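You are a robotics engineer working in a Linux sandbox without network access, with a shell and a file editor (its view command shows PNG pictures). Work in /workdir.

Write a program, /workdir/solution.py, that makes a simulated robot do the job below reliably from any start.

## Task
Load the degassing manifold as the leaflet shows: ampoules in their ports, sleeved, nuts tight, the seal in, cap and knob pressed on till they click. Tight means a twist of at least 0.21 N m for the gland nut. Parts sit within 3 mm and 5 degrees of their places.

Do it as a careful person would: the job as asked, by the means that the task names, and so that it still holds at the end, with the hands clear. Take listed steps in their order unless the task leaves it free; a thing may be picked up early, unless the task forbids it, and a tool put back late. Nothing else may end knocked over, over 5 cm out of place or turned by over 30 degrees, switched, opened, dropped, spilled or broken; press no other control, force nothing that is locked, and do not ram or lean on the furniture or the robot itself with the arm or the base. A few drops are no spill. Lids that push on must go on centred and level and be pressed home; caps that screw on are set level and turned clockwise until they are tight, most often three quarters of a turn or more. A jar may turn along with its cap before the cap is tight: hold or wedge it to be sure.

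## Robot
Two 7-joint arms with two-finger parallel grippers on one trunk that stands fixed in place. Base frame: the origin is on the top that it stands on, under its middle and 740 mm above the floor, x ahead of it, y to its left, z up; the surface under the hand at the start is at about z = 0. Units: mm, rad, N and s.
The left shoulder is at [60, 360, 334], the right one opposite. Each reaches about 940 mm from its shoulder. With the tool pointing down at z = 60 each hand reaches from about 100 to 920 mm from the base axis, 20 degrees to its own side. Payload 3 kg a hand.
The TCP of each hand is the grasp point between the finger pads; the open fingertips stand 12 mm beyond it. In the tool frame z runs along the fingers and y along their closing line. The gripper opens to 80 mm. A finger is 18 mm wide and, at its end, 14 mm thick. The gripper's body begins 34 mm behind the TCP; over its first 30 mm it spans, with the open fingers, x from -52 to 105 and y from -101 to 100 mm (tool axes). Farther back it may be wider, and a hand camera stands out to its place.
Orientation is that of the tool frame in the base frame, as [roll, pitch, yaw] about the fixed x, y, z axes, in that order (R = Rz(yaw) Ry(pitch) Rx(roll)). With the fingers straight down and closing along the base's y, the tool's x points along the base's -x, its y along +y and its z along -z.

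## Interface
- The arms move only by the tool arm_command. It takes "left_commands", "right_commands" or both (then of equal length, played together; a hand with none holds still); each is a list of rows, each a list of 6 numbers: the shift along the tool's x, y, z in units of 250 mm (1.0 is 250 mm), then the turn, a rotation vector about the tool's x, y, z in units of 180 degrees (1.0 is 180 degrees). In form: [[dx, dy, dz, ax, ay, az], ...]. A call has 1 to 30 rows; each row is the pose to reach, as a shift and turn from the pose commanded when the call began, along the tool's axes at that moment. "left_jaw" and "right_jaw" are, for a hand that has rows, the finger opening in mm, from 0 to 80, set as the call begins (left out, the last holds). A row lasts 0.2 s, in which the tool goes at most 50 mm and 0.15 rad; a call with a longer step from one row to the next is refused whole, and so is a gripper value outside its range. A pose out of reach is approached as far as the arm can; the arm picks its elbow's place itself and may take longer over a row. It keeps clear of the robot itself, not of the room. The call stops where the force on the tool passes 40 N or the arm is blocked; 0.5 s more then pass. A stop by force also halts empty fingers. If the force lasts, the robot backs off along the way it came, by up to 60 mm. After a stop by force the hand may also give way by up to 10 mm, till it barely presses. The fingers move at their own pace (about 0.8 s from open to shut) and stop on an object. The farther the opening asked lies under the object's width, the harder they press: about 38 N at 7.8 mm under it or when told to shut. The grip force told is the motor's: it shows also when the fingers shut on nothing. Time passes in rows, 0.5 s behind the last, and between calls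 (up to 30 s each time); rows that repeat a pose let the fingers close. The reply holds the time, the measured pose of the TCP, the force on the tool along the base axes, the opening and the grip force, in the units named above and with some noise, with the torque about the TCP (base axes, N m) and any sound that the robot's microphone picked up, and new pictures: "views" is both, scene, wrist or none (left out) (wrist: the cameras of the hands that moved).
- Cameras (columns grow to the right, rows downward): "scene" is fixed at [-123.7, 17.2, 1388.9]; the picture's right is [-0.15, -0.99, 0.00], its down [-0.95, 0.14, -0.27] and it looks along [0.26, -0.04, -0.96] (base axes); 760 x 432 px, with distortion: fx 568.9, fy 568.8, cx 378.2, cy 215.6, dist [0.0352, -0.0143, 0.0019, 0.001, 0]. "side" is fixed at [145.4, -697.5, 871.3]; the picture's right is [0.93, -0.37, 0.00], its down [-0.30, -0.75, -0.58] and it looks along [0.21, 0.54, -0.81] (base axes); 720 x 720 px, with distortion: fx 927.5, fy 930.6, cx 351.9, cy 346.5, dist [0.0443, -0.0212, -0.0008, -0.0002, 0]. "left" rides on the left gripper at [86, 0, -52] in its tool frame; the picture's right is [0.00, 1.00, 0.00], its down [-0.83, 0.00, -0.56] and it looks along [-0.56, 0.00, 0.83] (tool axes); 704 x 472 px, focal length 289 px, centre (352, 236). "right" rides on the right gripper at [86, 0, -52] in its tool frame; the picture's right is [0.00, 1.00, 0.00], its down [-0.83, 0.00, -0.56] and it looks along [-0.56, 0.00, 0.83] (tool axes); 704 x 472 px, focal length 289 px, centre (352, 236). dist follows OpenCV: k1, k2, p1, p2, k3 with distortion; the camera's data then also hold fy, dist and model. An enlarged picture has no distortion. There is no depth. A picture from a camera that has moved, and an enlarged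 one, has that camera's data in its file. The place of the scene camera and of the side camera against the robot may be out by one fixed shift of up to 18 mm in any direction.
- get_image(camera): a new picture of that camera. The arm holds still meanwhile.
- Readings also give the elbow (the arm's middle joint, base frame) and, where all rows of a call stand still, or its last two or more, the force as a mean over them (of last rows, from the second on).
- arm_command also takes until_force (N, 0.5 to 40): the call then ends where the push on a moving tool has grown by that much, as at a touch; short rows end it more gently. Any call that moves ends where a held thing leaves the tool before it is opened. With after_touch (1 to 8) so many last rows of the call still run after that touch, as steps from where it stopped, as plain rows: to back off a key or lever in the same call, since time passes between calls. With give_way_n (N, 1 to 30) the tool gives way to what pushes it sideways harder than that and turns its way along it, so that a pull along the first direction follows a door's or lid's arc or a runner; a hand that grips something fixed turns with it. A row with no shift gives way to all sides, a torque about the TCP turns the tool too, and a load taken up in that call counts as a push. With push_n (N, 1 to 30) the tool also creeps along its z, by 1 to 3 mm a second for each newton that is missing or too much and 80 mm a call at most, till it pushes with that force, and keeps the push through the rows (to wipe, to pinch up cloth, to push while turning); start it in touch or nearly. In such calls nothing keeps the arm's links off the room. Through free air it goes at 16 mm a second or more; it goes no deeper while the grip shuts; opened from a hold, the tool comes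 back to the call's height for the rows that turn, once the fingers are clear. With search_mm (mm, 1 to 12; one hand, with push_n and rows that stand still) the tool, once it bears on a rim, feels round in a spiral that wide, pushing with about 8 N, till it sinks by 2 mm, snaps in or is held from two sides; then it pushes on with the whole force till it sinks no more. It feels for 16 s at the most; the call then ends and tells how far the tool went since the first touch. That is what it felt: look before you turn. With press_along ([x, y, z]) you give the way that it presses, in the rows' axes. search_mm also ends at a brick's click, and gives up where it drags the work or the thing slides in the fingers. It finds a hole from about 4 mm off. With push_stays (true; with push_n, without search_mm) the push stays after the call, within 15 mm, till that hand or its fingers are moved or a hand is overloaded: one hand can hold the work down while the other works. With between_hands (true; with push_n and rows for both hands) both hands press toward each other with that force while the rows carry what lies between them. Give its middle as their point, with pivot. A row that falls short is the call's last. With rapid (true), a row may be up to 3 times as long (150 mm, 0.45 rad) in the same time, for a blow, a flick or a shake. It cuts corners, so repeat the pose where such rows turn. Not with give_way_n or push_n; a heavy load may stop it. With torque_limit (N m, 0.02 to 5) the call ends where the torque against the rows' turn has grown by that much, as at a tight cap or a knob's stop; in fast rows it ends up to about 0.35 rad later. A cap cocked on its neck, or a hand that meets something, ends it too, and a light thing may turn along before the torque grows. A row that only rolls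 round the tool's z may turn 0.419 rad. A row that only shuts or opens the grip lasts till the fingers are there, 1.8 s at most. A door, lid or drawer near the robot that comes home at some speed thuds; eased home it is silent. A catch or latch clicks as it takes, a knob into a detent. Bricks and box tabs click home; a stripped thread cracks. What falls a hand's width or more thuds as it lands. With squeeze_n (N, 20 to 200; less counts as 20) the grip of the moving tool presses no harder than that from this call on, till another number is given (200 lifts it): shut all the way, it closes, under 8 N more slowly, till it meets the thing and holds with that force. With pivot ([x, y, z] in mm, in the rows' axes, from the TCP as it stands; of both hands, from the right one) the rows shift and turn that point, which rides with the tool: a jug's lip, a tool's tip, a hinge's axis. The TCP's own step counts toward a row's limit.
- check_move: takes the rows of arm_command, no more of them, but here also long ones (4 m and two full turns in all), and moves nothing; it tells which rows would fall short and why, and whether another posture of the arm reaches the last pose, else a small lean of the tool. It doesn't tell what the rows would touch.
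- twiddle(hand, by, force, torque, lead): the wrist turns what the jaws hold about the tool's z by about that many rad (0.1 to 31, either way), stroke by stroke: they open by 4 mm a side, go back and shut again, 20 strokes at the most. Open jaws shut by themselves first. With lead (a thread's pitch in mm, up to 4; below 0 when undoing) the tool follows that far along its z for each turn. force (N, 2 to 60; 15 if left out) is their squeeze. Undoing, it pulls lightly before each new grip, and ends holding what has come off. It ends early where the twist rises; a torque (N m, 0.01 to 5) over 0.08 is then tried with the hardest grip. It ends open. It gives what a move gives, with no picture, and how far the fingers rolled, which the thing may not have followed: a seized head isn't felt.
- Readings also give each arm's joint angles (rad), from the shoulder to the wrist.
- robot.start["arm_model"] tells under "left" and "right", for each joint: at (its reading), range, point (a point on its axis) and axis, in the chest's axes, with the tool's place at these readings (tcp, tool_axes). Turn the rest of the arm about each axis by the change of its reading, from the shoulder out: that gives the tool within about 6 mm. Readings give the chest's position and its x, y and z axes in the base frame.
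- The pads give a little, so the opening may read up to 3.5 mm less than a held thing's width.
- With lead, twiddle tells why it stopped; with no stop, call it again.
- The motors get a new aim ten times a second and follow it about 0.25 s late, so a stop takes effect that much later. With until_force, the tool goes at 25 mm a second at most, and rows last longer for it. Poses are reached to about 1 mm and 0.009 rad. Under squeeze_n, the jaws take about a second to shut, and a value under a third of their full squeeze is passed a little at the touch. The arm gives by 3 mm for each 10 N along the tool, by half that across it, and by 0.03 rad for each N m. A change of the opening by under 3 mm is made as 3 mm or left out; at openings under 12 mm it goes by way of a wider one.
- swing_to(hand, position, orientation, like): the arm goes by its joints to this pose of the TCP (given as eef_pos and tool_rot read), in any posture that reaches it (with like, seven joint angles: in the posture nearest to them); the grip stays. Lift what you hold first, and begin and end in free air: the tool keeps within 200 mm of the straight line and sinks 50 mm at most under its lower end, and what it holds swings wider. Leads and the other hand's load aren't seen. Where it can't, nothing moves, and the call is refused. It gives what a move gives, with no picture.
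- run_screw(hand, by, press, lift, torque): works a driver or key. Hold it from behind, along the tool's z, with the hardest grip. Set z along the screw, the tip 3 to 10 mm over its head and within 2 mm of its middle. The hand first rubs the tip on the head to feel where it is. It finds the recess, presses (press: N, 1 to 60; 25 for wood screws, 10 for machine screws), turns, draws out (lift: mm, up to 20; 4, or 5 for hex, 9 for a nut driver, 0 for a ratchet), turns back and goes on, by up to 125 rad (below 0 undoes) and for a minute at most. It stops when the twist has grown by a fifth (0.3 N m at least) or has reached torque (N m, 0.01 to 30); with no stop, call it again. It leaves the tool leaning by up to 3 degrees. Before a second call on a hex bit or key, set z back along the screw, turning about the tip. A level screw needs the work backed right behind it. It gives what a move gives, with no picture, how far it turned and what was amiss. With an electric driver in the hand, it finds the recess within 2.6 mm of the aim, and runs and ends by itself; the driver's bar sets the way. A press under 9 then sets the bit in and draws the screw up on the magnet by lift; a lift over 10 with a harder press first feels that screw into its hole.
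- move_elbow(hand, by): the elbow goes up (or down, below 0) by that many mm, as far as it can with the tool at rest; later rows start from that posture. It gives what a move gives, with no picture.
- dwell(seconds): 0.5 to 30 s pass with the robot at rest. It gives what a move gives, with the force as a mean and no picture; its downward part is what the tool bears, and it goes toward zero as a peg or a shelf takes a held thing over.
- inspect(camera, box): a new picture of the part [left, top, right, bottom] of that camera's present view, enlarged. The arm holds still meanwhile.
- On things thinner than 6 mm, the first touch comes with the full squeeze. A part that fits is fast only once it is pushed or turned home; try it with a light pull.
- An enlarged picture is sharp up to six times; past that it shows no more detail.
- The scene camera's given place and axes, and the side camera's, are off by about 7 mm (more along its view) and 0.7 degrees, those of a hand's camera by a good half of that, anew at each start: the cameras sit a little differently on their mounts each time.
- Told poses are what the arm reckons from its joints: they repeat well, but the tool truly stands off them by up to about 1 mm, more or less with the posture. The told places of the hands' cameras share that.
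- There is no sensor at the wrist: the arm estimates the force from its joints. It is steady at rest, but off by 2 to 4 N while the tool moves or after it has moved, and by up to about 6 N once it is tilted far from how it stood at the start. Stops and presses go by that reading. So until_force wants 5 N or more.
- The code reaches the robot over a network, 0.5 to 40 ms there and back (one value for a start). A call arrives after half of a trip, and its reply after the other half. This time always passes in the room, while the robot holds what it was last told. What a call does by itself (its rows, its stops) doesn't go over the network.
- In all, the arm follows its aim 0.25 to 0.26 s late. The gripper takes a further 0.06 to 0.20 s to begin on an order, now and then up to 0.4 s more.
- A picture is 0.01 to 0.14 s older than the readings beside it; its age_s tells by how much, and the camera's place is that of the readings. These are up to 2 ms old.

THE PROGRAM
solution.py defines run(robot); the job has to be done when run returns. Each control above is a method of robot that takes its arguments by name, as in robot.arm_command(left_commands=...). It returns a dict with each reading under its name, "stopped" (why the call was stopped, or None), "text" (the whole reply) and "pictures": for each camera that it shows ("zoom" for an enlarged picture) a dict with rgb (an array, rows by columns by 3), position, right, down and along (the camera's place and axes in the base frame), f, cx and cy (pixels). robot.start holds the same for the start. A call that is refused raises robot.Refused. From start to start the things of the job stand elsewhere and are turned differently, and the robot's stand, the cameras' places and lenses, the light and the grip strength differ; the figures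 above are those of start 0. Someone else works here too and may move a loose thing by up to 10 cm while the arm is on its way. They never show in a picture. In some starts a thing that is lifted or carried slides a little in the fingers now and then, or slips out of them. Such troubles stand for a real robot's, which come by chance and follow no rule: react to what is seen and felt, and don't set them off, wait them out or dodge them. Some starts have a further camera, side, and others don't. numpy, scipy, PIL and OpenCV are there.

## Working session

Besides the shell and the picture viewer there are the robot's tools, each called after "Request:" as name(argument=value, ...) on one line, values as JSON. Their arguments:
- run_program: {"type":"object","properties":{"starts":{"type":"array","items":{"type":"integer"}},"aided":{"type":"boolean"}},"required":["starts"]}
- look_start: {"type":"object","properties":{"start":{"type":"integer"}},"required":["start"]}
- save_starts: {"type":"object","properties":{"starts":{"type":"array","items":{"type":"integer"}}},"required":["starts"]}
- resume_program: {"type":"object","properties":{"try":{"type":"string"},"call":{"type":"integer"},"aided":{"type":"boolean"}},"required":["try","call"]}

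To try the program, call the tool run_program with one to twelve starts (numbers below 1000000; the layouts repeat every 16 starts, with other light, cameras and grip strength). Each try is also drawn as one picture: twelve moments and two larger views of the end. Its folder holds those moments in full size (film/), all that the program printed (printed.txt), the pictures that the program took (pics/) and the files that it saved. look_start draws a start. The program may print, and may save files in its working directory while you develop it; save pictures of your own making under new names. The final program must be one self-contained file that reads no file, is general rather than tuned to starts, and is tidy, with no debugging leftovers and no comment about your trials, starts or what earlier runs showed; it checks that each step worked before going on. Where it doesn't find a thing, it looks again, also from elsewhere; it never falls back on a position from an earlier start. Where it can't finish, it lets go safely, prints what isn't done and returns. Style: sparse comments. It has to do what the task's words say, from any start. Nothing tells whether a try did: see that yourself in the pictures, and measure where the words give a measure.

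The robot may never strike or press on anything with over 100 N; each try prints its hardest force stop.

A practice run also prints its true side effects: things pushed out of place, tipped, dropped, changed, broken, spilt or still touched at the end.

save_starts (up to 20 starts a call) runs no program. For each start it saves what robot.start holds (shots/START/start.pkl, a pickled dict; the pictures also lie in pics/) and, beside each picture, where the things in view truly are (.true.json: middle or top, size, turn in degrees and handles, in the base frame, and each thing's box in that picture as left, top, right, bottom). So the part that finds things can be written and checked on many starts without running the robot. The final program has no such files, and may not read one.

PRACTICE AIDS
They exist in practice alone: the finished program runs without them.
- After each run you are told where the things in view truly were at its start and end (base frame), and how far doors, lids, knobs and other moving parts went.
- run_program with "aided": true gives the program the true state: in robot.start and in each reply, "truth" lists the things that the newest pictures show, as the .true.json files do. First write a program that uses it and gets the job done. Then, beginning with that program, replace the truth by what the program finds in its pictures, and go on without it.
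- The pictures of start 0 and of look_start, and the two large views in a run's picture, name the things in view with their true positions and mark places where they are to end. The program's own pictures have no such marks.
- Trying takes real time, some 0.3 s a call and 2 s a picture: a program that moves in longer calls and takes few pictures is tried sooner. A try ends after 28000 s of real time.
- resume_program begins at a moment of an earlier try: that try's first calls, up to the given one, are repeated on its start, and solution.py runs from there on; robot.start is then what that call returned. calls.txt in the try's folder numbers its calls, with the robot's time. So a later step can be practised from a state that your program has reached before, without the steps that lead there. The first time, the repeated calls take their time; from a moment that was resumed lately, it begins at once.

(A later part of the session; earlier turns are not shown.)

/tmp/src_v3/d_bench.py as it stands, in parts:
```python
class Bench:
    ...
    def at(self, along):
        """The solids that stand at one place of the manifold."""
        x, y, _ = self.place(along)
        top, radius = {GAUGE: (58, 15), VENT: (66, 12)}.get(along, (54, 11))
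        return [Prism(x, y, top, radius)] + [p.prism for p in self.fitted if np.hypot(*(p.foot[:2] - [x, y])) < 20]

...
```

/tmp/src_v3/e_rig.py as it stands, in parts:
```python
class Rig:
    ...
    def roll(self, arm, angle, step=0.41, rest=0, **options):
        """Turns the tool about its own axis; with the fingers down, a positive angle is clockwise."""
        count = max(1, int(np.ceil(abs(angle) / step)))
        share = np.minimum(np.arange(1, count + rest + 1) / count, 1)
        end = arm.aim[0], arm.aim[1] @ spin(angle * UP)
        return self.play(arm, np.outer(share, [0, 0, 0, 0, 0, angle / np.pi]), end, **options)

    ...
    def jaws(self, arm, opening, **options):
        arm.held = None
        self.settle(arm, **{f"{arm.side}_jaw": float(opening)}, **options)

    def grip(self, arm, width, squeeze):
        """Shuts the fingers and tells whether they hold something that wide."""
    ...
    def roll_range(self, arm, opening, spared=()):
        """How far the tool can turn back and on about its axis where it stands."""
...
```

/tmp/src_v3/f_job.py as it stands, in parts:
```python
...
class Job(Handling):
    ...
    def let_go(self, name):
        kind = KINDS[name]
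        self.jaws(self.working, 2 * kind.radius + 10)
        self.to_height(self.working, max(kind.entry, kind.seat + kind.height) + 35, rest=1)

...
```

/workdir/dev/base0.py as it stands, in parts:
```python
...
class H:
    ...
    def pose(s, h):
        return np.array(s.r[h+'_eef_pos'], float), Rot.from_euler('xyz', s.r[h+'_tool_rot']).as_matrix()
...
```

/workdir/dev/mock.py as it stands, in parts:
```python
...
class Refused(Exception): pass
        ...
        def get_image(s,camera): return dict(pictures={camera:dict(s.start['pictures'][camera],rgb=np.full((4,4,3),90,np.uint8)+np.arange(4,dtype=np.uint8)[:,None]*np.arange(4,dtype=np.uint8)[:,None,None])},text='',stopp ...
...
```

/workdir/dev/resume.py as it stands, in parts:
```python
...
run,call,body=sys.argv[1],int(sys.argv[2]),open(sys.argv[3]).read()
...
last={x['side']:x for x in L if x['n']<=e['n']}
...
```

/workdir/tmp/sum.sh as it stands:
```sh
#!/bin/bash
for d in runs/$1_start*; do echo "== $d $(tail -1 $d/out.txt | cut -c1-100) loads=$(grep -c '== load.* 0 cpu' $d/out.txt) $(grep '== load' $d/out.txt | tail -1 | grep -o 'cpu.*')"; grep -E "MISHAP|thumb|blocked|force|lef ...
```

Request:
run_program(starts=[73,90,48,51,52,53,54,56,59,63])

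```text
start 73: the program ran to its end; ended at 833 s after 583 calls; force stops 1, the hardest at 40 N; side effects: none; picture: runs/040_start73/film.png
truly, at the start (base frame, mm): green banded ampoule middle [406.0, 229.0, 32.0], turned -90.0 degrees; seal sleeve middle [403.0, 409.0, 6.0], turned 139.0 degrees; red banded ampoule middle [406.0, 313.0, 32.0], turned -90.0 degrees; seal sleeve middle [392.0, 503.0, 6.0], turned 101.0 degrees; yellow banded ampoule middle [406.0, 187.0, 32.0], turned -90.0 degrees; seal sleeve middle [274.0, 518.0, 6.0], turned -146.0 degrees; blue banded ampoule middle [406.0, 271.0, 32.0], turned -90.0 degrees; seal sleeve middle [471.0, 558.0, 6.0], turned 30.0 degrees; port seal middle [259.0, 596.0, 6.0], turned 83.0 degrees; gland nut middle [242.0, -36.0, 12.0], turned 6.0 degrees; gland nut middle [327.0, -118.0, 12.0], turned 29.0 degrees; gland nut middle [393.0, -20.0, 12.0], turned -163.0 degrees; gland nut middle [149.0, -7.0, 12.0], turned -12.0 degrees; port cap middle [111.0, 246.0, 10.0], turned -121.0 degrees; vent knob middle [418.0, 101.0, 9.0], turned 46.0 degrees; manifold leaflet middle [571.0, 230.0, 133.0], turned -93.0 degrees
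truly, at the end (base frame, mm): green banded ampoule middle [287.0, 342.0, 70.0], turned -75.0 degrees; seal sleeve middle [286.0, 218.0, 60.0], turned 101.0 degrees; red banded ampoule middle [287.0, 280.0, 70.0], turned -89.0 degrees; seal sleeve middle [287.0, 156.0, 60.0], turned 27.0 degrees; yellow banded ampoule middle [286.0, 219.0, 70.0], turned -90.0 degrees; seal sleeve middle [287.0, 342.0, 60.0], turned 147.0 degrees; blue banded ampoule middle [287.0, 156.0, 70.0], turned -90.0 degrees; seal sleeve middle [286.0, 280.0, 60.0], turned -1.0 degrees; port seal middle [287.0, 405.0, 60.0], turned -66.0 degrees; gland nut middle [286.0, 280.0, 58.0], turned 24.0 degrees; gland nut middle [286.0, 156.0, 58.0], turned 51.0 degrees; gland nut middle [286.0, 342.0, 58.0], turned -130.0 degrees; gland nut middle [286.0, 218.0, 58.0], turned -22.0 degrees; port cap middle [286.0, 404.0, 59.0], turned 97.0 degrees; vent knob middle [286.0, 94.0, 63.0], turned 121.0 degrees

start 90: the program ran to its end; ended at 970 s after 667 calls; force stops 0; side effects: none; picture: runs/040_start90/film.png
truly, at the start (base frame, mm): green banded ampoule middle [356.0, 179.0, 32.0], turned -90.0 degrees; seal sleeve middle [97.0, 222.0, 6.0], turned 103.0 degrees; red banded ampoule middle [356.0, 263.0, 32.0], turned -90.0 degrees; seal sleeve middle [357.0, 529.0, 6.0], turned 45.0 degrees; yellow banded ampoule middle [356.0, 137.0, 32.0], turned -90.0 degrees; seal sleeve middle [410.0, 415.0, 6.0], turned -24.0 degrees; blue banded ampoule middle [356.0, 221.0, 32.0], turned -90.0 degrees; seal sleeve middle [129.0, 264.0, 6.0], turned -39.0 degrees; port seal middle [153.0, 465.0, 6.0], turned -37.0 degrees; gland nut middle [33.0, -153.0, 12.0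], turned -130.0 degrees; gland nut middle [346.0, -84.0, 12.0], turned -67.0 degrees; gland nut middle [186.0, -193.0, 12.0], turned -111.0 degrees; gland nut middle [233.0, -100.0, 12.0], turned 61.0 degrees; port cap middle [419.0, 561.0, 10.0], turned -22.0 degrees; vent knob middle [127.0, 139.0, 9.0], turned -38.0 degrees; manifold leaflet middle [517.0, 115.0, 133.0], turned -94.0 degrees
truly, at the end (base frame, mm): green banded ampoule middle [237.0, 293.0, 70.0], turned 75.0 degrees; seal sleeve middle [236.0, 293.0, 60.0], turned 111.0 degrees; red banded ampoule middle [237.0, 231.0, 70.0], turned -75.0 degrees; yellow banded ampoule middle [236.0, 169.0, 70.0], turned -75.0 degrees; seal sleeve middle [237.0, 107.0, 60.0], turned -29.0 degrees; blue banded ampoule middle [237.0, 107.0, 70.0], turned -60.0 degrees; seal sleeve middle [237.0, 231.0, 60.0], turned -73.0 degrees; gland nut middle [236.0, 293.0, 58.0], turned 130.0 degrees; gland nut middle [236.0, 231.0, 58.0], turned -94.0 degrees; gland nut middle [236.0, 169.0, 58.0], turned -15.0 degrees; gland nut middle [236.0, 107.0, 58.0], turned 44.0 degrees; port cap middle [236.0, 355.0, 59.0], turned 53.0 degrees; vent knob middle [236.0, 45.0, 63.0], turned -53.0 degrees

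start 48: the program ran to its end; ended at 719 s after 512 calls; force stops 0; side effects: none; picture: runs/040_start48/film.png
truly, at the start (base frame, mm): green banded ampoule middle [406.0, -71.0, 32.0], turned -90.0 degrees; seal sleeve middle [399.0, 142.0, 6.0], turned 104.0 degrees; red banded ampoule middle [406.0, 13.0, 32.0], turned -90.0 degrees; seal sleeve middle [222.0, 292.0, 6.0], turned -76.0 degrees; yellow banded ampoule middle [406.0, -113.0, 32.0], turned -90.0 degrees; seal sleeve middle [135.0, 35.0, 6.0], turned 140.0 degrees; blue banded ampoule middle [406.0, -29.0, 32.0], turned -90.0 degrees; seal sleeve middle [189.0, 58.0, 6.0], turned -50.0 degrees; port seal middle [415.0, 210.0, 6.0], turned 34.0 degrees; gland nut middle [428.0, -276.0, 12.0], turned -55.0 degrees; gland nut middle [392.0, -481.0, 12.0], turned 8.0 degrees; gland nut middle [217.0, -303.0, 12.0], turned -93.0 degrees; gland nut middle [396.0, -214.0, 12.0], turned -5.0 degrees; port cap middle [536.0, 238.0, 10.0], turned -112.0 degrees; vent knob middle [187.0, -143.0, 9.0], turned 158.0 degrees; manifold leaflet middle [570.0, -43.0, 133.0], turned -91.0 degrees
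truly, at the end (base frame, mm): green banded ampoule middle [286.0, 44.0, 70.0], turned -120.0 degrees; seal sleeve middle [286.0, 44.0, 60.0], turned 72.0 degrees; red banded ampoule middle [286.0, -18.0, 70.0], turned -120.0 degrees; seal sleeve middle [286.0, -19.0, 60.0], turned -78.0 degrees; yellow banded ampoule middle [286.0, -80.0, 70.0], turned -120.0 degrees; seal sleeve middle [286.0, -142.0, 60.0], turned 154.0 degrees; blue banded ampoule middle [286.0, -142.0, 70.0], turned -120.0 degrees; seal sleeve middle [286.0, -80.0, 60.0], turned -65.0 degrees; port seal middle [286.0, 106.0, 60.0], turned 34.0 degrees; gland nut middle [286.0, -18.0, 58.0], turned -92.0 degrees; gland nut middle [286.0, -142.0, 58.0], turned 74.0 degrees; gland nut middle [286.0, -80.0, 58.0], turned -92.0 degrees; gland nut middle [286.0, 44.0, 58.0], turned -17.0 degrees; port cap middle [286.0, 106.0, 59.0], turned -112.0 degrees; vent knob middle [286.0, -204.0, 63.0], turned 99.0 degrees

start 51: the program ran to its end; ended at 627 s after 466 calls; force stops 0; side effects: none; picture: runs/040_start51/film.png
truly, at the start (base frame, mm): green banded ampoule middle [456.0, -21.0, 32.0], turned -90.0 degrees; seal sleeve middle [253.0, 252.0, 6.0], turned 124.0 degrees; red banded ampoule middle [456.0, 63.0, 32.0], turned -90.0 degrees; seal sleeve middle [523.0, 264.0, 6.0], turned -138.0 degrees; yellow banded ampoule middle [456.0, -63.0, 32.0], turned -90.0 degrees; seal sleeve middle [171.0, -35.0, 6.0], turned 100.0 degrees; blue banded ampoule middle [456.0, 21.0, 32.0], turned -90.0 degrees; seal sleeve middle [234.0, 387.0, 6.0], turned 77.0 degrees; port seal middle [344.0, 289.0, 6.0], turned -172.0 degrees; gland nut middle [191.0, -155.0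, 12.0], turned -37.0 degrees; gland nut middle [429.0, -193.0, 12.0], turned 25.0 degrees; gland nut middle [246.0, -322.0, 12.0], turned -71.0 degrees; gland nut middle [455.0, -253.0, 12.0], turned -22.0 degrees; port cap middle [494.0, -110.0, 10.0], turned 153.0 degrees; vent knob middle [348.0, -332.0, 9.0], turned -160.0 degrees; manifold leaflet middle [630.0, 0.0, 133.0], turned -90.0 degrees
truly, at the end (base frame, mm): green banded ampoule middle [336.0, 94.0, 70.0], turned -90.0 degrees; seal sleeve middle [335.0, 94.0, 60.0], turned 124.0 degrees; red banded ampoule middle [336.0, 31.0, 70.0], turned -104.0 degrees; seal sleeve middle [335.0, 31.0, 60.0], turned -94.0 degrees; yellow banded ampoule middle [336.0, -30.0, 70.0], turned -90.0 degrees; seal sleeve middle [336.0, -92.0, 60.0], turned 130.0 degrees; blue banded ampoule middle [336.0, -92.0, 70.0], turned -105.0 degrees; seal sleeve middle [336.0, -30.0, 60.0], turned 107.0 degrees; port seal middle [336.0, 156.0, 60.0], turned -172.0 degrees; gland nut middle [336.0, -30.0, 58.0], turned -36.0 degrees; gland nut middle [335.0, 32.0, 58.0], turned 62.0 degrees; gland nut middle [336.0, -92.0, 58.0], turned -51.0 degrees; gland nut middle [335.0, 94.0, 58.0], turned 17.0 degrees; port cap middle [335.0, 156.0, 59.0], turned -147.0 degrees; vent knob middle [336.0, -154.0, 63.0], turned -145.0 degrees

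start 52: the program ran to its end; ended at 772 s after 541 calls; force stops 0; side effects: none; picture: runs/040_start52/film.png
truly, at the start (base frame, mm): green banded ampoule middle [456.0, -21.0, 32.0], turned -90.0 degrees; seal sleeve middle [205.0, -4.0, 6.0], turned -144.0 degrees; red banded ampoule middle [456.0, 63.0, 32.0], turned -90.0 degrees; seal sleeve middle [449.0, 374.0, 6.0], turned -94.0 degrees; yellow banded ampoule middle [456.0, -63.0, 32.0], turned -90.0 degrees; seal sleeve middle [370.0, 381.0, 6.0], turned -37.0 degrees; blue banded ampoule middle [456.0, 21.0, 32.0], turned -90.0 degrees; seal sleeve middle [256.0, 311.0, 6.0], turned 21.0 degrees; port seal middle [289.0, 387.0, 6.0], turned 9.0 degrees; gland nut middle [421.0, -278.0, 12.0], turned 176.0 degrees; gland nut middle [496.0, -90.0, 12.0], turned 94.0 degrees; gland nut middle [284.0, -298.0, 12.0], turned -179.0 degrees; gland nut middle [303.0, -429.0, 12.0], turned -165.0 degrees; port cap middle [150.0, 85.0, 10.0], turned 163.0 degrees; vent knob middle [213.0, -303.0, 9.0], turned 145.0 degrees; manifold leaflet middle [630.0, 0.0, 133.0], turned -90.0 degrees
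truly, at the end (base frame, mm): green banded ampoule middle [335.0, 93.0, 70.0], turned -75.0 degrees; seal sleeve middle [335.0, 31.0, 60.0], turned -143.0 degrees; red banded ampoule middle [335.0, 31.0, 70.0], turned -75.0 degrees; seal sleeve middle [336.0, -31.0, 60.0], turned 176.0 degrees; yellow banded ampoule middle [336.0, -31.0, 70.0], turned -90.0 degrees; seal sleeve middle [335.0, 93.0, 60.0], turned -52.0 degrees; blue banded ampoule middle [336.0, -93.0, 70.0], turned -105.0 degrees; seal sleeve middle [336.0, -93.0, 60.0], turned 6.0 degrees; port seal middle [336.0, 156.0, 60.0], turned -20.0 degrees; gland nut middle [336.0, -31.0, 58.0], turned 133.0 degrees; gland nut middle [336.0, 93.0, 58.0], turned 141.0 degrees; gland nut middle [336.0, 31.0, 58.0], turned 155.0 degrees; gland nut middle [336.0, -93.0, 58.0], turned 99.0 degrees; port cap middle [336.0, 155.0, 59.0], turned 117.0 degrees; vent knob middle [336.0, -155.0, 63.0], turned -125.0 degrees

start 53: the program ran to its end; ended at 664 s after 485 calls; force stops 0; side effects: none; picture: runs/040_start53/film.png
truly, at the start (base frame, mm): green banded ampoule middle [456.0, 129.0, 32.0], turned -90.0 degrees; seal sleeve middle [168.0, 158.0, 6.0], turned 159.0 degrees; red banded ampoule middle [456.0, 213.0, 32.0], turned -90.0 degrees; seal sleeve middle [429.0, 483.0, 6.0], turned 5.0 degrees; yellow banded ampoule middle [456.0, 87.0, 32.0], turned -90.0 degrees; seal sleeve middle [238.0, 261.0, 6.0], turned 138.0 degrees; blue banded ampoule middle [456.0, 171.0, 32.0], turned -90.0 degrees; seal sleeve middle [483.0, 321.0, 6.0], turned 20.0 degrees; port seal middle [216.0, 481.0, 6.0], turned -79.0 degrees; gland nut middle [466.0, -8.0, 12.0],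 turned 133.0 degrees; gland nut middle [310.0, -139.0, 12.0], turned -97.0 degrees; gland nut middle [410.0, -173.0, 12.0], turned 136.0 degrees; gland nut middle [209.0, -150.0, 12.0], turned 176.0 degrees; port cap middle [431.0, 372.0, 10.0], turned 78.0 degrees; vent knob middle [501.0, -100.0, 9.0], turned 72.0 degrees; manifold leaflet middle [630.0, 150.0, 133.0], turned -90.0 degrees
truly, at the end (base frame, mm): green banded ampoule middle [336.0, 243.0, 70.0], turned -75.0 degrees; seal sleeve middle [336.0, 181.0, 60.0], turned 158.0 degrees; red banded ampoule middle [336.0, 181.0, 70.0], turned -75.0 degrees; seal sleeve middle [336.0, 57.0, 60.0], turned -86.0 degrees; yellow banded ampoule middle [336.0, 119.0, 70.0], turned -75.0 degrees; seal sleeve middle [336.0, 243.0, 60.0], turned 123.0 degrees; blue banded ampoule middle [336.0, 57.0, 70.0], turned -90.0 degrees; seal sleeve middle [336.0, 119.0, 60.0], turned 4.0 degrees; port seal middle [336.0, 305.0, 60.0], turned -101.0 degrees; gland nut middle [336.0, 243.0, 58.0], turned -165.0 degrees; gland nut middle [336.0, 119.0, 58.0], turned -59.0 degrees; gland nut middle [336.0, 181.0, 58.0], turned 170.0 degrees; gland nut middle [336.0, 57.0, 58.0], turned -165.0 degrees; port cap middle [336.0, 305.0, 59.0], turned -5.0 degrees; vent knob middle [336.0, -5.0, 63.0], turned 116.0 degrees

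start 54: the program ran to its end; ended at 670 s after 493 calls; force stops 0; side effects: none; picture: runs/040_start54/film.png
truly, at the start (base frame, mm): green banded ampoule middle [456.0, -121.0, 32.0], turned -90.0 degrees; seal sleeve middle [490.0, -86.0, 6.0], turned 106.0 degrees; red banded ampoule middle [456.0, -37.0, 32.0], turned -90.0 degrees; seal sleeve middle [270.0, 261.0, 6.0], turned -17.0 degrees; yellow banded ampoule middle [456.0, -163.0, 32.0], turned -90.0 degrees; seal sleeve middle [495.0, -7.0, 6.0], turned 60.0 degrees; blue banded ampoule middle [456.0, -79.0, 32.0], turned -90.0 degrees; seal sleeve middle [195.0, -53.0, 6.0], turned 100.0 degrees; port seal middle [468.0, 73.0, 6.0], turned -46.0 degrees; gland nut middle [241.0, -114.0, 12.0], turned 65.0 degrees; gland nut middle [482.0, -324.0, 12.0], turned -4.0 degrees; gland nut middle [421.0, -200.0, 12.0], turned -90.0 degrees; gland nut middle [181.0, -231.0, 12.0], turned -79.0 degrees; port cap middle [463.0, 293.0, 10.0], turned 83.0 degrees; vent knob middle [219.0, -419.0, 9.0], turned 125.0 degrees; manifold leaflet middle [630.0, -112.0, 133.0], turned -90.0 degrees
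truly, at the end (base frame, mm): green banded ampoule middle [336.0, -7.0, 70.0], turned -120.0 degrees; seal sleeve middle [336.0, -7.0, 60.0], turned 61.0 degrees; red banded ampoule middle [336.0, -69.0, 70.0], turned -105.0 degrees; seal sleeve middle [335.0, -193.0, 60.0], turned -106.0 degrees; yellow banded ampoule middle [336.0, -131.0, 70.0], turned -90.0 degrees; seal sleeve middle [336.0, -69.0, 60.0], turned 15.0 degrees; blue banded ampoule middle [336.0, -193.0, 70.0], turned -105.0 degrees; seal sleeve middle [336.0, -131.0, 60.0], turned 132.0 degrees; port seal middle [336.0, 55.0, 60.0], turned -16.0 degrees; gland nut middle [336.0, -131.0, 58.0], turned 41.0 degrees; gland nut middle [336.0, -193.0, 58.0], turned -4.0 degrees; gland nut middle [336.0, -69.0, 58.0], turned -168.0 degrees; gland nut middle [336.0, -7.0, 58.0], turned -87.0 degrees; port cap middle [336.0, 55.0, 59.0], turned 82.0 degrees; vent knob middle [336.0, -255.0, 63.0], turned 70.0 degrees

start 56: the program ran to its end; ended at 706 s after 496 calls; force stops 0; side effects: none; picture: runs/040_start56/film.png
truly, at the start (base frame, mm): green banded ampoule middle [456.0, -21.0, 32.0], turned -90.0 degrees; seal sleeve middle [421.0, 93.0, 6.0], turned -155.0 degrees; red banded ampoule middle [456.0, 63.0, 32.0], turned -90.0 degrees; seal sleeve middle [154.0, 239.0, 6.0], turned 47.0 degrees; yellow banded ampoule middle [456.0, -63.0, 32.0], turned -90.0 degrees; seal sleeve middle [330.0, 325.0, 6.0], turned 149.0 degrees; blue banded ampoule middle [456.0, 21.0, 32.0], turned -90.0 degrees; seal sleeve middle [286.0, 387.0, 6.0], turned -23.0 degrees; port seal middle [170.0, 377.0, 6.0], turned -176.0 degrees; gland nut middle [492.0, -219.0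, 12.0], turned -156.0 degrees; gland nut middle [181.0, -134.0, 12.0], turned -88.0 degrees; gland nut middle [168.0, -38.0, 12.0], turned -65.0 degrees; gland nut middle [307.0, -343.0, 12.0], turned 178.0 degrees; port cap middle [210.0, 93.0, 10.0], turned -147.0 degrees; vent knob middle [459.0, -300.0, 9.0], turned 172.0 degrees; manifold leaflet middle [613.0, 84.0, 133.0], turned -94.0 degrees
truly, at the end (base frame, mm): green banded ampoule middle [336.0, 93.0, 70.0], turned -60.0 degrees; seal sleeve middle [336.0, -31.0, 60.0], turned 157.0 degrees; red banded ampoule middle [336.0, 31.0, 70.0], turned -60.0 degrees; seal sleeve middle [336.0, 31.0, 60.0], turned 77.0 degrees; yellow banded ampoule middle [336.0, -31.0, 70.0], turned -60.0 degrees; seal sleeve middle [336.0, 93.0, 60.0], turned 135.0 degrees; blue banded ampoule middle [336.0, -93.0, 70.0], turned -120.0 degrees; seal sleeve middle [336.0, -92.0, 60.0], turned -23.0 degrees; port seal middle [336.0, 155.0, 60.0], turned 41.0 degrees; gland nut middle [336.0, 93.0, 58.0], turned -159.0 degrees; gland nut middle [336.0, -31.0, 58.0], turned -70.0 degrees; gland nut middle [336.0, -93.0, 58.0], turned -78.0 degrees; gland nut middle [336.0, 31.0, 58.0], turned 152.0 degrees; port cap middle [336.0, 155.0, 59.0], turned -177.0 degrees; vent knob middle [336.0, -155.0, 63.0], turned 175.0 degrees

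start 59: the program ran to its end; ended at 637 s after 463 calls; force stops 0; side effects: none; picture: runs/040_start59/film.png
truly, at the start (base frame, mm): green banded ampoule middle [456.0, -21.0, 32.0], turned -90.0 degrees; seal sleeve middle [149.0, 163.0, 6.0], turned 148.0 degrees; red banded ampoule middle [456.0, 63.0, 32.0], turned -90.0 degrees; seal sleeve middle [250.0, 151.0, 6.0], turned -32.0 degrees; yellow banded ampoule middle [456.0, -63.0, 32.0], turned -90.0 degrees; seal sleeve middle [434.0, 186.0, 6.0], turned 126.0 degrees; blue banded ampoule middle [456.0, 21.0, 32.0], turned -90.0 degrees; seal sleeve middle [290.0, 283.0, 6.0], turned -124.0 degrees; port seal middle [228.0, 68.0, 6.0], turned 76.0 degrees; gland nut middle [322.0, -251.0, 12.0], turned -166.0 degrees; gland nut middle [231.0, -146.0, 12.0], turned -58.0 degrees; gland nut middle [218.0, -227.0, 12.0], turned 111.0 degrees; gland nut middle [425.0, -233.0, 12.0], turned -148.0 degrees; port cap middle [426.0, 370.0, 10.0], turned -168.0 degrees; vent knob middle [397.0, -420.0, 9.0], turned 133.0 degrees; manifold leaflet middle [603.0, -20.0, 133.0], turned -96.0 degrees
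truly, at the end (base frame, mm): green banded ampoule middle [336.0, 94.0, 70.0], turned -60.0 degrees; seal sleeve middle [336.0, -30.0, 60.0], turned 148.0 degrees; red banded ampoule middle [336.0, 32.0, 70.0], turned -60.0 degrees; seal sleeve middle [336.0, -93.0, 60.0], turned -62.0 degrees; yellow banded ampoule middle [336.0, -30.0, 70.0], turned -60.0 degrees; seal sleeve middle [336.0, 31.0, 60.0], turned 110.0 degrees; blue banded ampoule middle [336.0, -92.0, 70.0], turned -120.0 degrees; seal sleeve middle [337.0, 93.0, 60.0], turned -140.0 degrees; port seal middle [337.0, 156.0, 60.0], turned 91.0 degrees; gland nut middle [336.0, 31.0, 58.0], turned -167.0 degrees; gland nut middle [336.0, -93.0, 58.0], turned -94.0 degrees; gland nut middle [336.0, -31.0, 58.0], turned 102.0 degrees; gland nut middle [336.0, 93.0, 58.0], turned -179.0 degrees; port cap middle [336.0, 155.0, 59.0], turned -169.0 degrees; vent knob middle [336.0, -155.0, 63.0], turned -152.0 degrees

start 63: the program ran to its end; ended at 682 s after 481 calls; force stops 1, the hardest at 40 N; side effects: none; picture: runs/040_start63/film.png
truly, at the start (base frame, mm): green banded ampoule middle [456.0, 79.0, 32.0], turned -90.0 degrees; seal sleeve middle [411.0, 373.0, 6.0], turned 176.0 degrees; red banded ampoule middle [456.0, 163.0, 32.0], turned -90.0 degrees; seal sleeve middle [425.0, 214.0, 6.0], turned 152.0 degrees; yellow banded ampoule middle [456.0, 37.0, 32.0], turned -90.0 degrees; seal sleeve middle [343.0, 512.0, 6.0], turned -5.0 degrees; blue banded ampoule middle [456.0, 121.0, 32.0], turned -90.0 degrees; seal sleeve middle [262.0, 416.0, 6.0], turned -145.0 degrees; port seal middle [469.0, 392.0, 6.0], turned 161.0 degrees; gland nut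 middle [366.0, -180.0, 12.0], turned 95.0 degrees; gland nut middle [213.0, -5.0, 12.0], turned -29.0 degrees; gland nut middle [432.0, -92.0, 12.0], turned 3.0 degrees; gland nut middle [288.0, -251.0, 12.0], turned 137.0 degrees; port cap middle [188.0, 118.0, 10.0], turned -132.0 degrees; vent knob middle [528.0, -225.0, 9.0], turned 166.0 degrees; manifold leaflet middle [624.0, 99.0, 133.0], turned -90.0 degrees
truly, at the end (base frame, mm): green banded ampoule middle [336.0, 194.0, 70.0], turned -59.0 degrees; seal sleeve middle [336.0, 69.0, 60.0], turned 132.0 degrees; red banded ampoule middle [336.0, 132.0, 70.0], turned -55.0 degrees; seal sleeve middle [336.0, 194.0, 60.0], turned 136.0 degrees; yellow banded ampoule middle [336.0, 69.0, 70.0], turned -60.0 degrees; seal sleeve middle [336.0, 7.0, 60.0], turned -109.0 degrees; blue banded ampoule middle [336.0, 8.0, 70.0], turned -60.0 degrees; seal sleeve middle [336.0, 132.0, 60.0], turned -100.0 degrees; port seal middle [336.0, 256.0, 60.0], turned -154.0 degrees; gland nut middle [335.0, 7.0, 58.0], turned 57.0 degrees; gland nut middle [336.0, 131.0, 59.0], turned 149.0 degrees; gland nut middle [336.0, 193.0, 58.0], turned 52.0 degrees; gland nut middle [336.0, 69.0, 58.0], turned 108.0 degrees; port cap middle [336.0, 255.0, 59.0], turned -149.0 degrees; vent knob middle [335.0, -55.0, 63.0], turned 136.0 degrees
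```

```bash
cd /workdir; bash tmp/sum.sh 040 | grep -v "stopped in row" | cut -c1-200; grep -h FORCE runs/040_start{63,73}/out.txt | cut -c1-30,190-400; awk '/== load nut brass 31/,/== load nut brass -31/' runs/040_start63/out.txt | cut -c1-170; awk '/== load nut brass -31/,/== load nut brass -93/' runs/040_start63/out.txt | grep -E "seated|stroke"
```

```text
== runs/040_start48 END loads=15 cpu 33.6
500 703.8 MISHAP load 0 the knob did not go home
== runs/040_start51 END loads=15 cpu 24.2
214 262.2 MISHAP load 0 the nut has been moved
== runs/040_start52 END loads=15 cpu 37.7
173 227.9 MISHAP load 0 the sleeve was not in the fingers
177 231.0 MISHAP load 1 the sleeve has been moved
== runs/040_start53 END loads=15 cpu 27.9
== runs/040_start54 END loads=15 cpu 29.9
131 154.9 MISHAP load 0 the sleeve has been moved
137 161.2 MISHAP load 1 the sleeve has been moved
209 250.3 swing_to ['stopped (right hand): the held thing left the tool; the commanded pose']
210 251.9 MISHAP load 0 the part slipped out of the fingers
384 513.4 MISHAP load 0 the nut has been moved
== runs/040_start56 END loads=15 cpu 30.8
54 77.7 MISHAP clear_corners 0 the seal is out of reach
193 256.9 MISHAP load 0 the sleeve has been moved
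== runs/040_start59 END loads=15 cpu 22.2
354 485.3 MISHAP load 0 the nut has been moved
== runs/040_start63 END loads=15 cpu 26.4
== runs/040_start73 END loads=15 cpu 53.1
22 23.8 MISHAP calibrate 0 there is no place to look from
185 249.6 MISHAP load 0 the sleeve has been moved
241 331.7 MISHAP load 0 the right arm was held up
273 376.7 MISHAP load 0 the sleeve has been moved
== runs/040_start90 END loads=15 cpu 64.1
21 23.0 MISHAP calibrate 0 there is no place to look from
75 109.5 MISHAP clear_corners 0 the right arm cannot get there
356 FORCE arm_command ['stoppe6.1  69.3  70.7] [ 1.28  0.2  -0.4   2.7   0.3   0.27  0.76] [ 0.9 -0.6  0.1] goal 0
241 FORCE arm_command ['stoppe84.5 150.1  15.2] [ 1.27  0.57  0.08  2.19 -0.76  0.52 -0.85] [-0.5 -0.1  0.5] goal 0
257 339.0 == load nut brass 31 0 cpu 17.2
258 341.2   swing True right [275.  95. 156.] [ 0.88  0.16  0.24  2.38 -0.07  0.63 -1.43]
259 342.6   swing True right [213.  -4.  75.] [ 1.16  0.14 -0.    2.76  0.    0.24 -1.19]
261 343.5 approach <brass nut [213.1  -4.1   0. ] [0. 0. 1.]> <brass nut [213.2  -4.8   0. ] [0. 0. 1.]> <right cost 3.6 at [213.  -5.  75.] z [ 0.  0. -1.] y [-0.71 -0.7
266 350.6 picked <brass nut [-0.   0.  19.3] [ 0. -0. -1.]> 30.7
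267 352.2   swing True right [305.  97. 180.] [ 1.06  0.14  0.02  2.32 -0.01  0.68 -1.27]
268 353.3   swing True right [336. 131. 148.] [ 1.06  0.31  0.    2.17  0.    0.66 -1.3 ]
271 355.2 aim <brass nut [ 0.1  0.2 19.4] [ 0. -0. -1.]> [0.12 0.17 0.42] [ 0.1  -0.47 -0.23]
274 361.4 seated [-0.2  -0.77 51.97] [-0.1 -2.7  1.3] False
295 395.3 stroke 4.1 1 [ 0.7 -0.1  2.1] [336.9 131.3  71.9]
299 399.6 stroke 3.8 2 [0.8 1.6 1.7] [336.7 131.3  71.7]
303 402.5 verify 0.792102355793731
303 402.5 == load nut brass -31 0 cpu 18.8
321 429.0 seated [-0.08  0.04 51.68] [-0.5 -0.7  1.6] False
342 475.2 stroke 4.2 0 [0.4 0.7 1.9] [335.9  69.   70.9]
347 488.3 stroke 4.2 0 [2.3 0.5 0.7] [335.7  69.3  71.6]
352 494.8 stroke 4.2 1 [0.4 0.9 0.4] [335.8  69.2  70.6]
356 498.6 stroke 4.0 2 [ 0.9 -0.6  0.1] [336.1  69.3  70.7]
```

```bash
cd /workdir && sed -n '274,300p;335,360p' runs/040_start63/calls.txt | awk '{printf "%s:%s ",$1,$2} END{print ""}'; for d in runs/04[0]_start* runs/039_start*; do awk -v d=$d '/== load nut/{if(s)print d,s; s=""} / seated /{t0=$2} / stroke /{s=s" ["sprintf("%.0f",$2-t0)" on"$4" s"$5"]"} /== load seal/{if(s)print d,s; s=""}' $d/out.txt; done | cut -c6-150 | head -40; grep -h FORCE runs/040_start{63,73}/out.txt | cut -c1-200
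```

```text
274:361.4 275:363.3 276:365.1 277:367.9 278:368.9 279:369.6 280:372.4 281:373.3 282:376.0 283:377.0 284:377.7 285:380.4 286:381.4 287:384.1 288:385.2 289:386.0 290:388.5 291:389.5 292:392.0 293:393.3 294:394.1 295:395.3 296:396.3 297:397.4 298:398.1 299:399.6 300:400.3 335:453.9 336:454.6 337:458.2 338:459.9 339:462.6 340:463.7 341:464.5 342:475.2 343:476.1 344:479.1 345:480.0 346:480.7 347:488.3 348:489.2 349:491.9 350:493.1 351:493.8 352:494.8 353:495.8 354:496.7 355:497.4 356:498.6 357:499.3 358:500.2 359:501.6 360:501.6 
040_start48  [43 on4.3 s0] [51 on4.3 s1] [60 on3.7 s0] [67 on4.2 s1] [71 on4.1 s2]
040_start48  [45 on4.3 s1] [51 on1.8 s2]
040_start48  [42 on4.1 s0] [51 on4.1 s1] [55 on3.1 s2]
040_start48  [44 on4.1 s0] [52 on4.1 s1] [56 on3.8 s2]
040_start51  [39 on4.4 s1] [44 on2.1 s2]
040_start51  [44 on4.2 s0] [52 on4.2 s1] [56 on3.6 s2]
040_start51  [41 on4.2 s1] [46 on2.0 s2]
040_start51  [38 on4.1 s0] [44 on4.2 s1] [48 on3.7 s2]
040_start52  [49 on3.1 s0] [57 on4.1 s1] [61 on3.2 s2]
040_start52  [44 on4.2 s0] [52 on4.1 s1] [56 on3.4 s2]
040_start52  [41 on4.1 s0] [49 on4.2 s1] [52 on3.2 s2]
040_start52  [49 on4.2 s0] [56 on4.1 s1] [60 on4.0 s2]
040_start53  [44 on3.0 s1] [49 on1.4 s0] [57 on4.1 s1] [61 on3.5 s2]
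040_start53  [41 on4.1 s1] [47 on1.9 s2]
040_start53  [41 on4.1 s0] [53 on4.1 s1] [57 on1.9 s2]
040_start53  [44 on4.2 s1] [49 on1.9 s2]
040_start54  [40 on4.2 s0] [47 on4.1 s1] [51 on3.6 s2]
040_start54  [42 on4.2 s0] [49 on4.1 s1] [53 on4.0 s2]
040_start54  [40 on4.2 s1] [46 on2.0 s2]
040_start54  [40 on4.1 s0] [47 on4.2 s1] [51 on4.0 s2]
040_start56  [41 on4.1 s0] [49 on4.1 s1] [52 on3.8 s2]
040_start56  [46 on3.2 s0] [55 on4.2 s1] [59 on3.4 s2]
040_start56  [41 on4.2 s0] [49 on4.1 s1] [52 on4.0 s2]
040_start56  [43 on4.2 s0] [50 on4.1 s1] [54 on4.0 s2]
040_start59  [40 on4.1 s0] [46 on4.1 s1] [57 on4.1 s0] [64 on4.1 s1] [67 on4.0 s2]
040_start59  [40 on4.3 s1] [45 on2.2 s2]
040_start59  [40 on4.2 s0] [47 on4.2 s1] [51 on3.8 s2]
040_start59  [42 on4.2 s0] [49 on4.1 s1] [53 on4.0 s2]
040_start63  [43 on4.1 s0] [52 on4.1 s1] [57 on3.4 s2]
040_start63  [34 on4.1 s1] [38 on3.8 s2]
040_start63  [46 on4.2 s0] [59 on4.2 s0] [66 on4.2 s1] [70 on4.0 s2]
040_start63  [46 on4.1 s1] [52 on2.3 s2]
040_start73  [40 on4.3 s1] [45 on1.9 s2]
040_start73  [43 on4.1 s0] [49 on4.1 s1] [54 on4.0 s2]
040_start73  [40 on4.2 s0] [48 on4.2 s1] [53 on4.0 s2]
040_start73  [42 on4.1 s0] [49 on4.1 s1] [53 on3.6 s2]
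040_start90  [67 on1.8 s0] [75 on1.8 s0] [81 on1.8 s1] [85 on1.6 s2]
040_start90  [42 on4.1 s0] [50 on4.1 s1] [54 on4.1 s2]
040_start90  [49 on4.4 s1] [54 on2.1 s2]
040_start90  [47 on4.4 s1] [52 on1.9 s2]
356 FORCE arm_command ['stopped in row 3 (left hand): the force on the tool passed its limit at 40 N (the readings are from after the stop); the commanded pose is now the measured one'] [336.1  69.3  
241 FORCE arm_command ['stopped in row 1 (right hand): the force on the tool passed its limit at 40 N (the readings are from after the stop); the commanded pose is now the measured one'] [184.5 150.1 
```

```bash
cd /workdir && cat dev/resume.py; grep -c REFUSED runs/040_start63/out.txt
```

```text
"""usage: resume.py RUN CALL body.py  -> solution.py that continues from that call with the bench as last logged; body uses `job`."""
import sys,pickle,glob,base64,numpy as np
run,call,body=sys.argv[1],int(sys.argv[2]),open(sys.argv[3]).read()
L=pickle.load(open(f'/workdir/runs/{run}/log.pkl','rb')); e=next((e for e in L if e['n']>call),L[-1])
st=pickle.load(open(f"/workdir/shots/{int(run.split('start')[1])%16}/start.pkl",'rb'))
last={x['side']:x for x in L if x['n']<=e['n']}
state=dict(model=st['arm_model'],fix=e['fix'],loose=e['loose'],fitted=e['fitted'],arms={s:(x['mount'],x['cast']) for s,x in last.items()},step=e['step'],
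           f={s:next(x['pic']['f'] for x in L if x['side']==s and x['by']=='calibrate') for s in last})
src=''.join(open(f).read() for f in sorted(glob.glob('/workdir/src/[a-z]_*.py')))+open('/workdir/dev/log.py').read()
src+=f'''
import base64
S=pickle.loads(base64.b64decode({base64.b64encode(pickle.dumps(state))!r}))
def run(robot):
    robot=Spy(robot); robot.start=dict(robot.start,arm_model=S['model'],pictures={{s:dict(rgb=np.zeros((472,704,3)),f=f) for s,f in S['f'].items()}})
    job=Job(robot); b=job.bench; b.manifold,b.rack,b.leaflet=S['fix']; b.loose=[Part(*p) for p in S['loose']]; b.fitted=[Part(*p) for p in S['fitted']]
    for a in job.arms:
        a.mount,a.cast=S['arms'][a.side]
        if np.linalg.norm(a.pose[0]-a.parking.position)>30: job.working=a
    if S['step']: job.to_do=list(STEPS[STEPS.index(S['step'][0]):])
    try: body(job,robot)
    except Exception: print(traceback.format_exc()[-900:])
    pickle.dump(LOG,open('log.pkl','wb'))
def body(job,robot):
    b=job.bench; left,right=job.arms
'''+''.join('    '+l+'\n' for l in body.split('\n'))
open('/workdir/solution.py','w').write(src)
0
```

```bash
cd /workdir && cat > tmp/body.py <<'E'
arm=right; along=31; width=30
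def M(r): return np.round(r['right_moment'],3), np.round(r['right_ft_force'],1)
print('start',arm.q,arm.width,arm.pose[0],M(job.call('dwell',seconds=0.5)))
def yaw(): return np.arctan2(arm.pose[1][1,0],arm.pose[1][0,0])
for stroke in range(3):
    on=job.roll_range(arm,38,b.at(along))[1]; done=0; stops=0
    while done<on-0.3 and stops<4:
        y0=yaw(); s=job.roll(arm,min(on-done,4.4),step=0.15,torque_limit=0.3); d=(y0-yaw())%(2*np.pi); d=d-2*np.pi*(d>6); done+=d; r=robot.last
        print(stroke,'turned',round(d,2),s,M(r),[l[:150] for l in r['text'].split('\n') if 'stopped' in l][:1],'rest',M(job.call('dwell',seconds=0.5)),'z',round(arm.pose[0][2],1))
        stops+=s
        if s:
            for k in range(2):
                y0=yaw(); job.roll(arm,0.1,rest=3); done+=0.1; print('   plain',round((y0-yaw()),3),M(robot.last),M(job.call('dwell',seconds=0.5)))
    job.jaws(arm,38); print('open',M(job.call('dwell',seconds=0.5)))
    if stops>=4: break
    job.roll(arm,job.roll_range(arm,38,b.at(along))[0]); job.grip(arm,30,45); print('gripped',arm.width,M(job.call('dwell',seconds=0.5)))
job.let_go('nut')
E
python3 dev/resume.py 040_start63 294 tmp/body.py
```

```text
(no output)
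```

Request:
resume_program(try="040_start63", call=294)

```text
start 63: the program ran to its end; ended at 457 s after 47 calls; force stops 1, the hardest at 40 N; side effects: none; picture: runs/041_start63/film.png
truly, at the start (base frame, mm): green banded ampoule middle [456.0, 79.0, 32.0], turned -90.0 degrees; seal sleeve middle [411.0, 373.0, 6.0], turned 176.0 degrees; red banded ampoule middle [456.0, 163.0, 32.0], turned -90.0 degrees; seal sleeve middle [425.0, 214.0, 6.0], turned 152.0 degrees; yellow banded ampoule middle [456.0, 37.0, 32.0], turned -90.0 degrees; seal sleeve middle [343.0, 512.0, 6.0], turned -5.0 degrees; blue banded ampoule middle [456.0, 121.0, 32.0], turned -90.0 degrees; seal sleeve middle [262.0, 416.0, 6.0], turned -145.0 degrees; port seal middle [469.0, 392.0, 6.0], turned 161.0 degrees; gland nut middle [366.0, -180.0, 12.0], turned 95.0 degrees; gland nut middle [213.0, -5.0, 12.0], turned -29.0 degrees; gland nut middle [432.0, -92.0, 12.0], turned 3.0 degrees; gland nut middle [288.0, -251.0, 12.0], turned 137.0 degrees; port cap middle [188.0, 118.0, 10.0], turned -132.0 degrees; vent knob middle [528.0, -225.0, 9.0], turned 166.0 degrees; manifold leaflet middle [624.0, 99.0, 133.0], turned -90.0 degrees
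truly, at the end (base frame, mm): green banded ampoule middle [336.0, 194.0, 70.0], turned -59.0 degrees; seal sleeve middle [337.0, 68.0, 60.0], turned 132.0 degrees; red banded ampoule middle [336.0, 131.0, 70.0], turned -55.0 degrees; seal sleeve middle [336.0, 193.0, 60.0], turned 136.0 degrees; yellow banded ampoule middle [336.0, 68.0, 70.0], turned -60.0 degrees; seal sleeve middle [336.0, 7.0, 60.0], turned -109.0 degrees; blue banded ampoule middle [336.0, 7.0, 70.0], turned -60.0 degrees; seal sleeve middle [336.0, 131.0, 60.0], turned -101.0 degrees; port seal middle [469.0, 392.0, 6.0], turned 161.0 degrees; gland nut middle [366.0, -180.0, 12.0], turned 95.0 degrees; gland nut middle [336.0, 131.0, 58.0], turned -44.0 degrees; gland nut middle [336.0, 193.0, 58.0], turned 52.0 degrees; gland nut middle [288.0, -251.0, 12.0], turned 137.0 degrees; port cap middle [188.0, 118.0, 10.0], turned -132.0 degrees; vent knob middle [528.0, -225.0, 9.0], turned 166.0 degrees; degassing manifold block middle [336.0, 100.0, 33.0], turned -90.0 degrees
array([0.26, 0.25, 0.25]), array([4.2, 1.8, 2.4])) (array([-0.02,  0.36,  0.14]), array([4.2, 1.4, 2.4]))
   plain 0.098 (array([0.33, 0.2 , 0.12]), array([0.2, 0.8, 0.5])) (array([0.33, 0.19, 0.06]), array([-0.6,  0.8,  0.5]))
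open (array([0.16, 0.22, 0.01]), array([ 0.2, -0.6, -0.3]))
gripped 30.7 (array([0.07, 0.11, 0.02]), array([ 1.7, -2.7,  0.6]))
1 turned 0.28 True (array([0.23, 0.18, 0.21]), array([0.1, 0.1, 0.7])) ['stopped in row 3 (right hand): the torque grew by the amount asked; the commanded pose is now the measured one'] rest (array([-0.09,  0.16,  0.14]), array([-0.7, -1.6,  2.4])) z 71.2
   plain 0.094 (array([0.12, 0.25, 0.25]), array([-0.6,  1.5,  1.5])) (array([0.14, 0.25, 0.21]), array([-1. ,  1.5,  1.5]))
   plain 0.101 (array([-0.15,  0.5 ,  0.07]), array([ 0.9, -0.7,  2.4])) (array([-0.14,  0.49,  0.01]), array([ 0.9, -0.9,  2.4]))
1 turned 0.44 True (array([-0.1 ,  0.18,  0.12]), array([ 0.2, -0.2,  1.9])) ['stopped in row 5 (right hand): the torque grew by the amount asked; the commanded pose is now the measured one'] rest (array([-0.05,  0.18,  0.06]), array([1.9, 1.3, 0.5])) z 71.2
   plain 0.097 (array([0.45, 0.11, 0.19]), array([-2.5, -0.4,  1.2])) (array([0.46, 0.11, 0.17]), array([-2.7, -0.2,  1.2]))
   plain 0.107 (array([0.08, 0.63, 0.26]), array([ 2.1, -0.9,  2.6])) (array([0.08, 0.62, 0.21]), array([ 2.5, -1. ,  2.7]))
1 turned 1.27 True (array([ 0.19,  0.28, -0.02]), array([ 1.2, -1.3,  0.5])) ['stopped in row 10 (right hand): the force on the tool passed its limit at 40 N (the readings are from after the stop); the commanded pose is now the m'] rest (array([ 0.09, -0.11, -0.14]), array([ 0.3, -1.3,  0.5])) z 71.5
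   plain 0.1 (array([0.17, 0.38, 0.24]), array([ 1.5, -1.1,  0.9])) (array([0.14, 0.11, 0.15]), array([ 1.2, -1.1,  0.7]))
   plain 0.101 (array([0.2 , 0.36, 0.06]), array([-0.3, -0.4,  1.1])) (array([0.14, 0.09, 0.1 ]), array([-0.6, -0.4,  1.1]))
1 turned 0.27 True (array([0.05, 0.05, 0.04]), array([-0.3, -0.7,  0.2])) ['stopped in row 4 (right hand): the torque grew by the amount asked; the commanded pose is now the measured one'] rest (array([-0.04, -0.02,  0.17]), array([-0.8, -0.6, -0.1])) z 71.4
   plain 0.1 (array([0.16, 0.47, 0.09]), array([ 1.4, -0.8,  1.4])) (array([-0.05,  0.24,  0.  ]), array([ 1.1, -0.6,  1.4]))
   plain 0.096 (array([0.22, 0.24, 0.24]), array([ 1.3, -2.1,  1.1])) (array([-0.01,  0.  ,  0.04]), array([ 0.9, -1.9,  1.2]))
open (array([0.11, 0.13, 0.05]), array([ 0.4, -1.7,  1. ]))
```

```bash
cd /workdir && cat runs/041_start63/printed.txt | sed 's/array//g; s/; the commanded.*one.\]//; s/(right hand)//; s/  */ /g' | cut -c1-210 | head -16
```

```text
start [ 0.68 0.52 0.36 2.15 -0.35 0.53 -2.55] 29.6 [336.6 131.5 72. ] (([-0.05, 0.16, -0.16]), ([ 0.6, -0.9, 0.8]))
0 turned 1.38 True (([0.08, 0.24, 0.03]), ([-0.6, -1.3, 0.5])) ['stopped in row 11 : the torque grew by the amount asked rest (([0.08, 0.32, 0. ]), ([-0.5, -0.3, 0.4])) z 71.7
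 plain 0.1 (([ 0.02, 0.2 , -0.06]), ([ 0.5, -0.9, 0.3])) (([ 0.09, 0.31, -0.05]), ([ 0.5, -1. , 0.3]))
 plain 0.103 (([-0.07, 0.38, 0.12]), ([0.4, 0. , 1.1])) (([-0.11, 0.29, 0.13]), ([ 0.3, -0.1, 1.1]))
0 turned 2.37 True (([-0.06, 0.58, 0.12]), ([ 4.3, -2.3, 0.5])) ['stopped in row 17 : the torque grew by the amount asked rest (([0.18, 0.54, 0.11]), ([ 4.4, -1.6, 0.5])) z 70.9
 plain 0.091 (([0.26, 0.25, 0.25]), ([4.2, 1.8, 2.4])) (([-0.02, 0.36, 0.14]), ([4.2, 1.4, 2.4]))
 plain 0.098 (([0.33, 0.2 , 0.12]), ([0.2, 0.8, 0.5])) (([0.33, 0.19, 0.06]), ([-0.6, 0.8, 0.5]))
open (([0.16, 0.22, 0.01]), ([ 0.2, -0.6, -0.3]))
gripped 30.7 (([0.07, 0.11, 0.02]), ([ 1.7, -2.7, 0.6]))
1 turned 0.28 True (([0.23, 0.18, 0.21]), ([0.1, 0.1, 0.7])) ['stopped in row 3 : the torque grew by the amount asked rest (([-0.09, 0.16, 0.14]), ([-0.7, -1.6, 2.4])) z 71.2
 plain 0.094 (([0.12, 0.25, 0.25]), ([-0.6, 1.5, 1.5])) (([0.14, 0.25, 0.21]), ([-1. , 1.5, 1.5]))
 plain 0.101 (([-0.15, 0.5 , 0.07]), ([ 0.9, -0.7, 2.4])) (([-0.14, 0.49, 0.01]), ([ 0.9, -0.9, 2.4]))
1 turned 0.44 True (([-0.1 , 0.18, 0.12]), ([ 0.2, -0.2, 1.9])) ['stopped in row 5 : the torque grew by the amount asked rest (([-0.05, 0.18, 0.06]), ([1.9, 1.3, 0.5])) z 71.2
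 plain 0.097 (([0.45, 0.11, 0.19]), ([-2.5, -0.4, 1.2])) (([0.46, 0.11, 0.17]), ([-2.7, -0.2, 1.2]))
 plain 0.107 (([0.08, 0.63, 0.26]), ([ 2.1, -0.9, 2.6])) (([0.08, 0.62, 0.21]), ([ 2.5, -1. , 2.7]))
1 turned 1.27 True (([ 0.19, 0.28, -0.02]), ([ 1.2, -1.3, 0.5])) ['stopped in row 10 : the force on the tool passed its limit at 40 N (the readings are from after the stop); the commanded pose is now the m'] re
```

```bash
cd /workdir && cat > tmp/body.py <<'E'
arm=right; along=31; width=30
def nut():
    t=robot.get_image(camera='right')['truth']; t=t if isinstance(t,list) else t['things']
    t=min((x for x in t if 'gland nut' in x['name']),key=lambda x:np.linalg.norm(np.array(x['centre'][:2])-[336,131])); return t['yaw'],t['centre'][2]
def yaw(): return np.arctan2(arm.pose[1][1,0],arm.pose[1][0,0])
print(nut())
for squeeze,limit,step in [(45,.3,.15)]*5+[(60,.45,.15)]*2+[(80,.45,.15)]*2+[(80,.6,.1)]*2+[(120,.8,.1)]*2+[(200,1.2,.05),(200,1.8,.05),(200,2.5,.05)]:
    if job.roll_range(arm,38,b.at(along))[1]<2.0 or squeeze!=45:
        job.jaws(arm,38)
        if job.roll_range(arm,38,b.at(along))[1]<2.0: job.roll(arm,job.roll_range(arm,38,b.at(along))[0])
        job.grip(arm,30,squeeze)
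    m0=robot.last['right_moment'][2] if 'right_moment' in robot.last else 0
    y0=yaw(); s=job.roll(arm,min(1.9,step*29),step=step,torque_limit=limit); d=(y0-yaw())%(2*np.pi); r=robot.last
    print(squeeze,limit,'turned',round(d,2),'Mz',m0,r['right_moment'][2],'F',r['right_finger_force'],arm.width,[l[:52][-30:] for l in r['text'].split('\n') if 'stopped' in l or 'heard' in l],nut())
job.let_go('nut')
E
python3 dev/resume.py 040_start63 294 tmp/body.py
```

```text
(no output)
```

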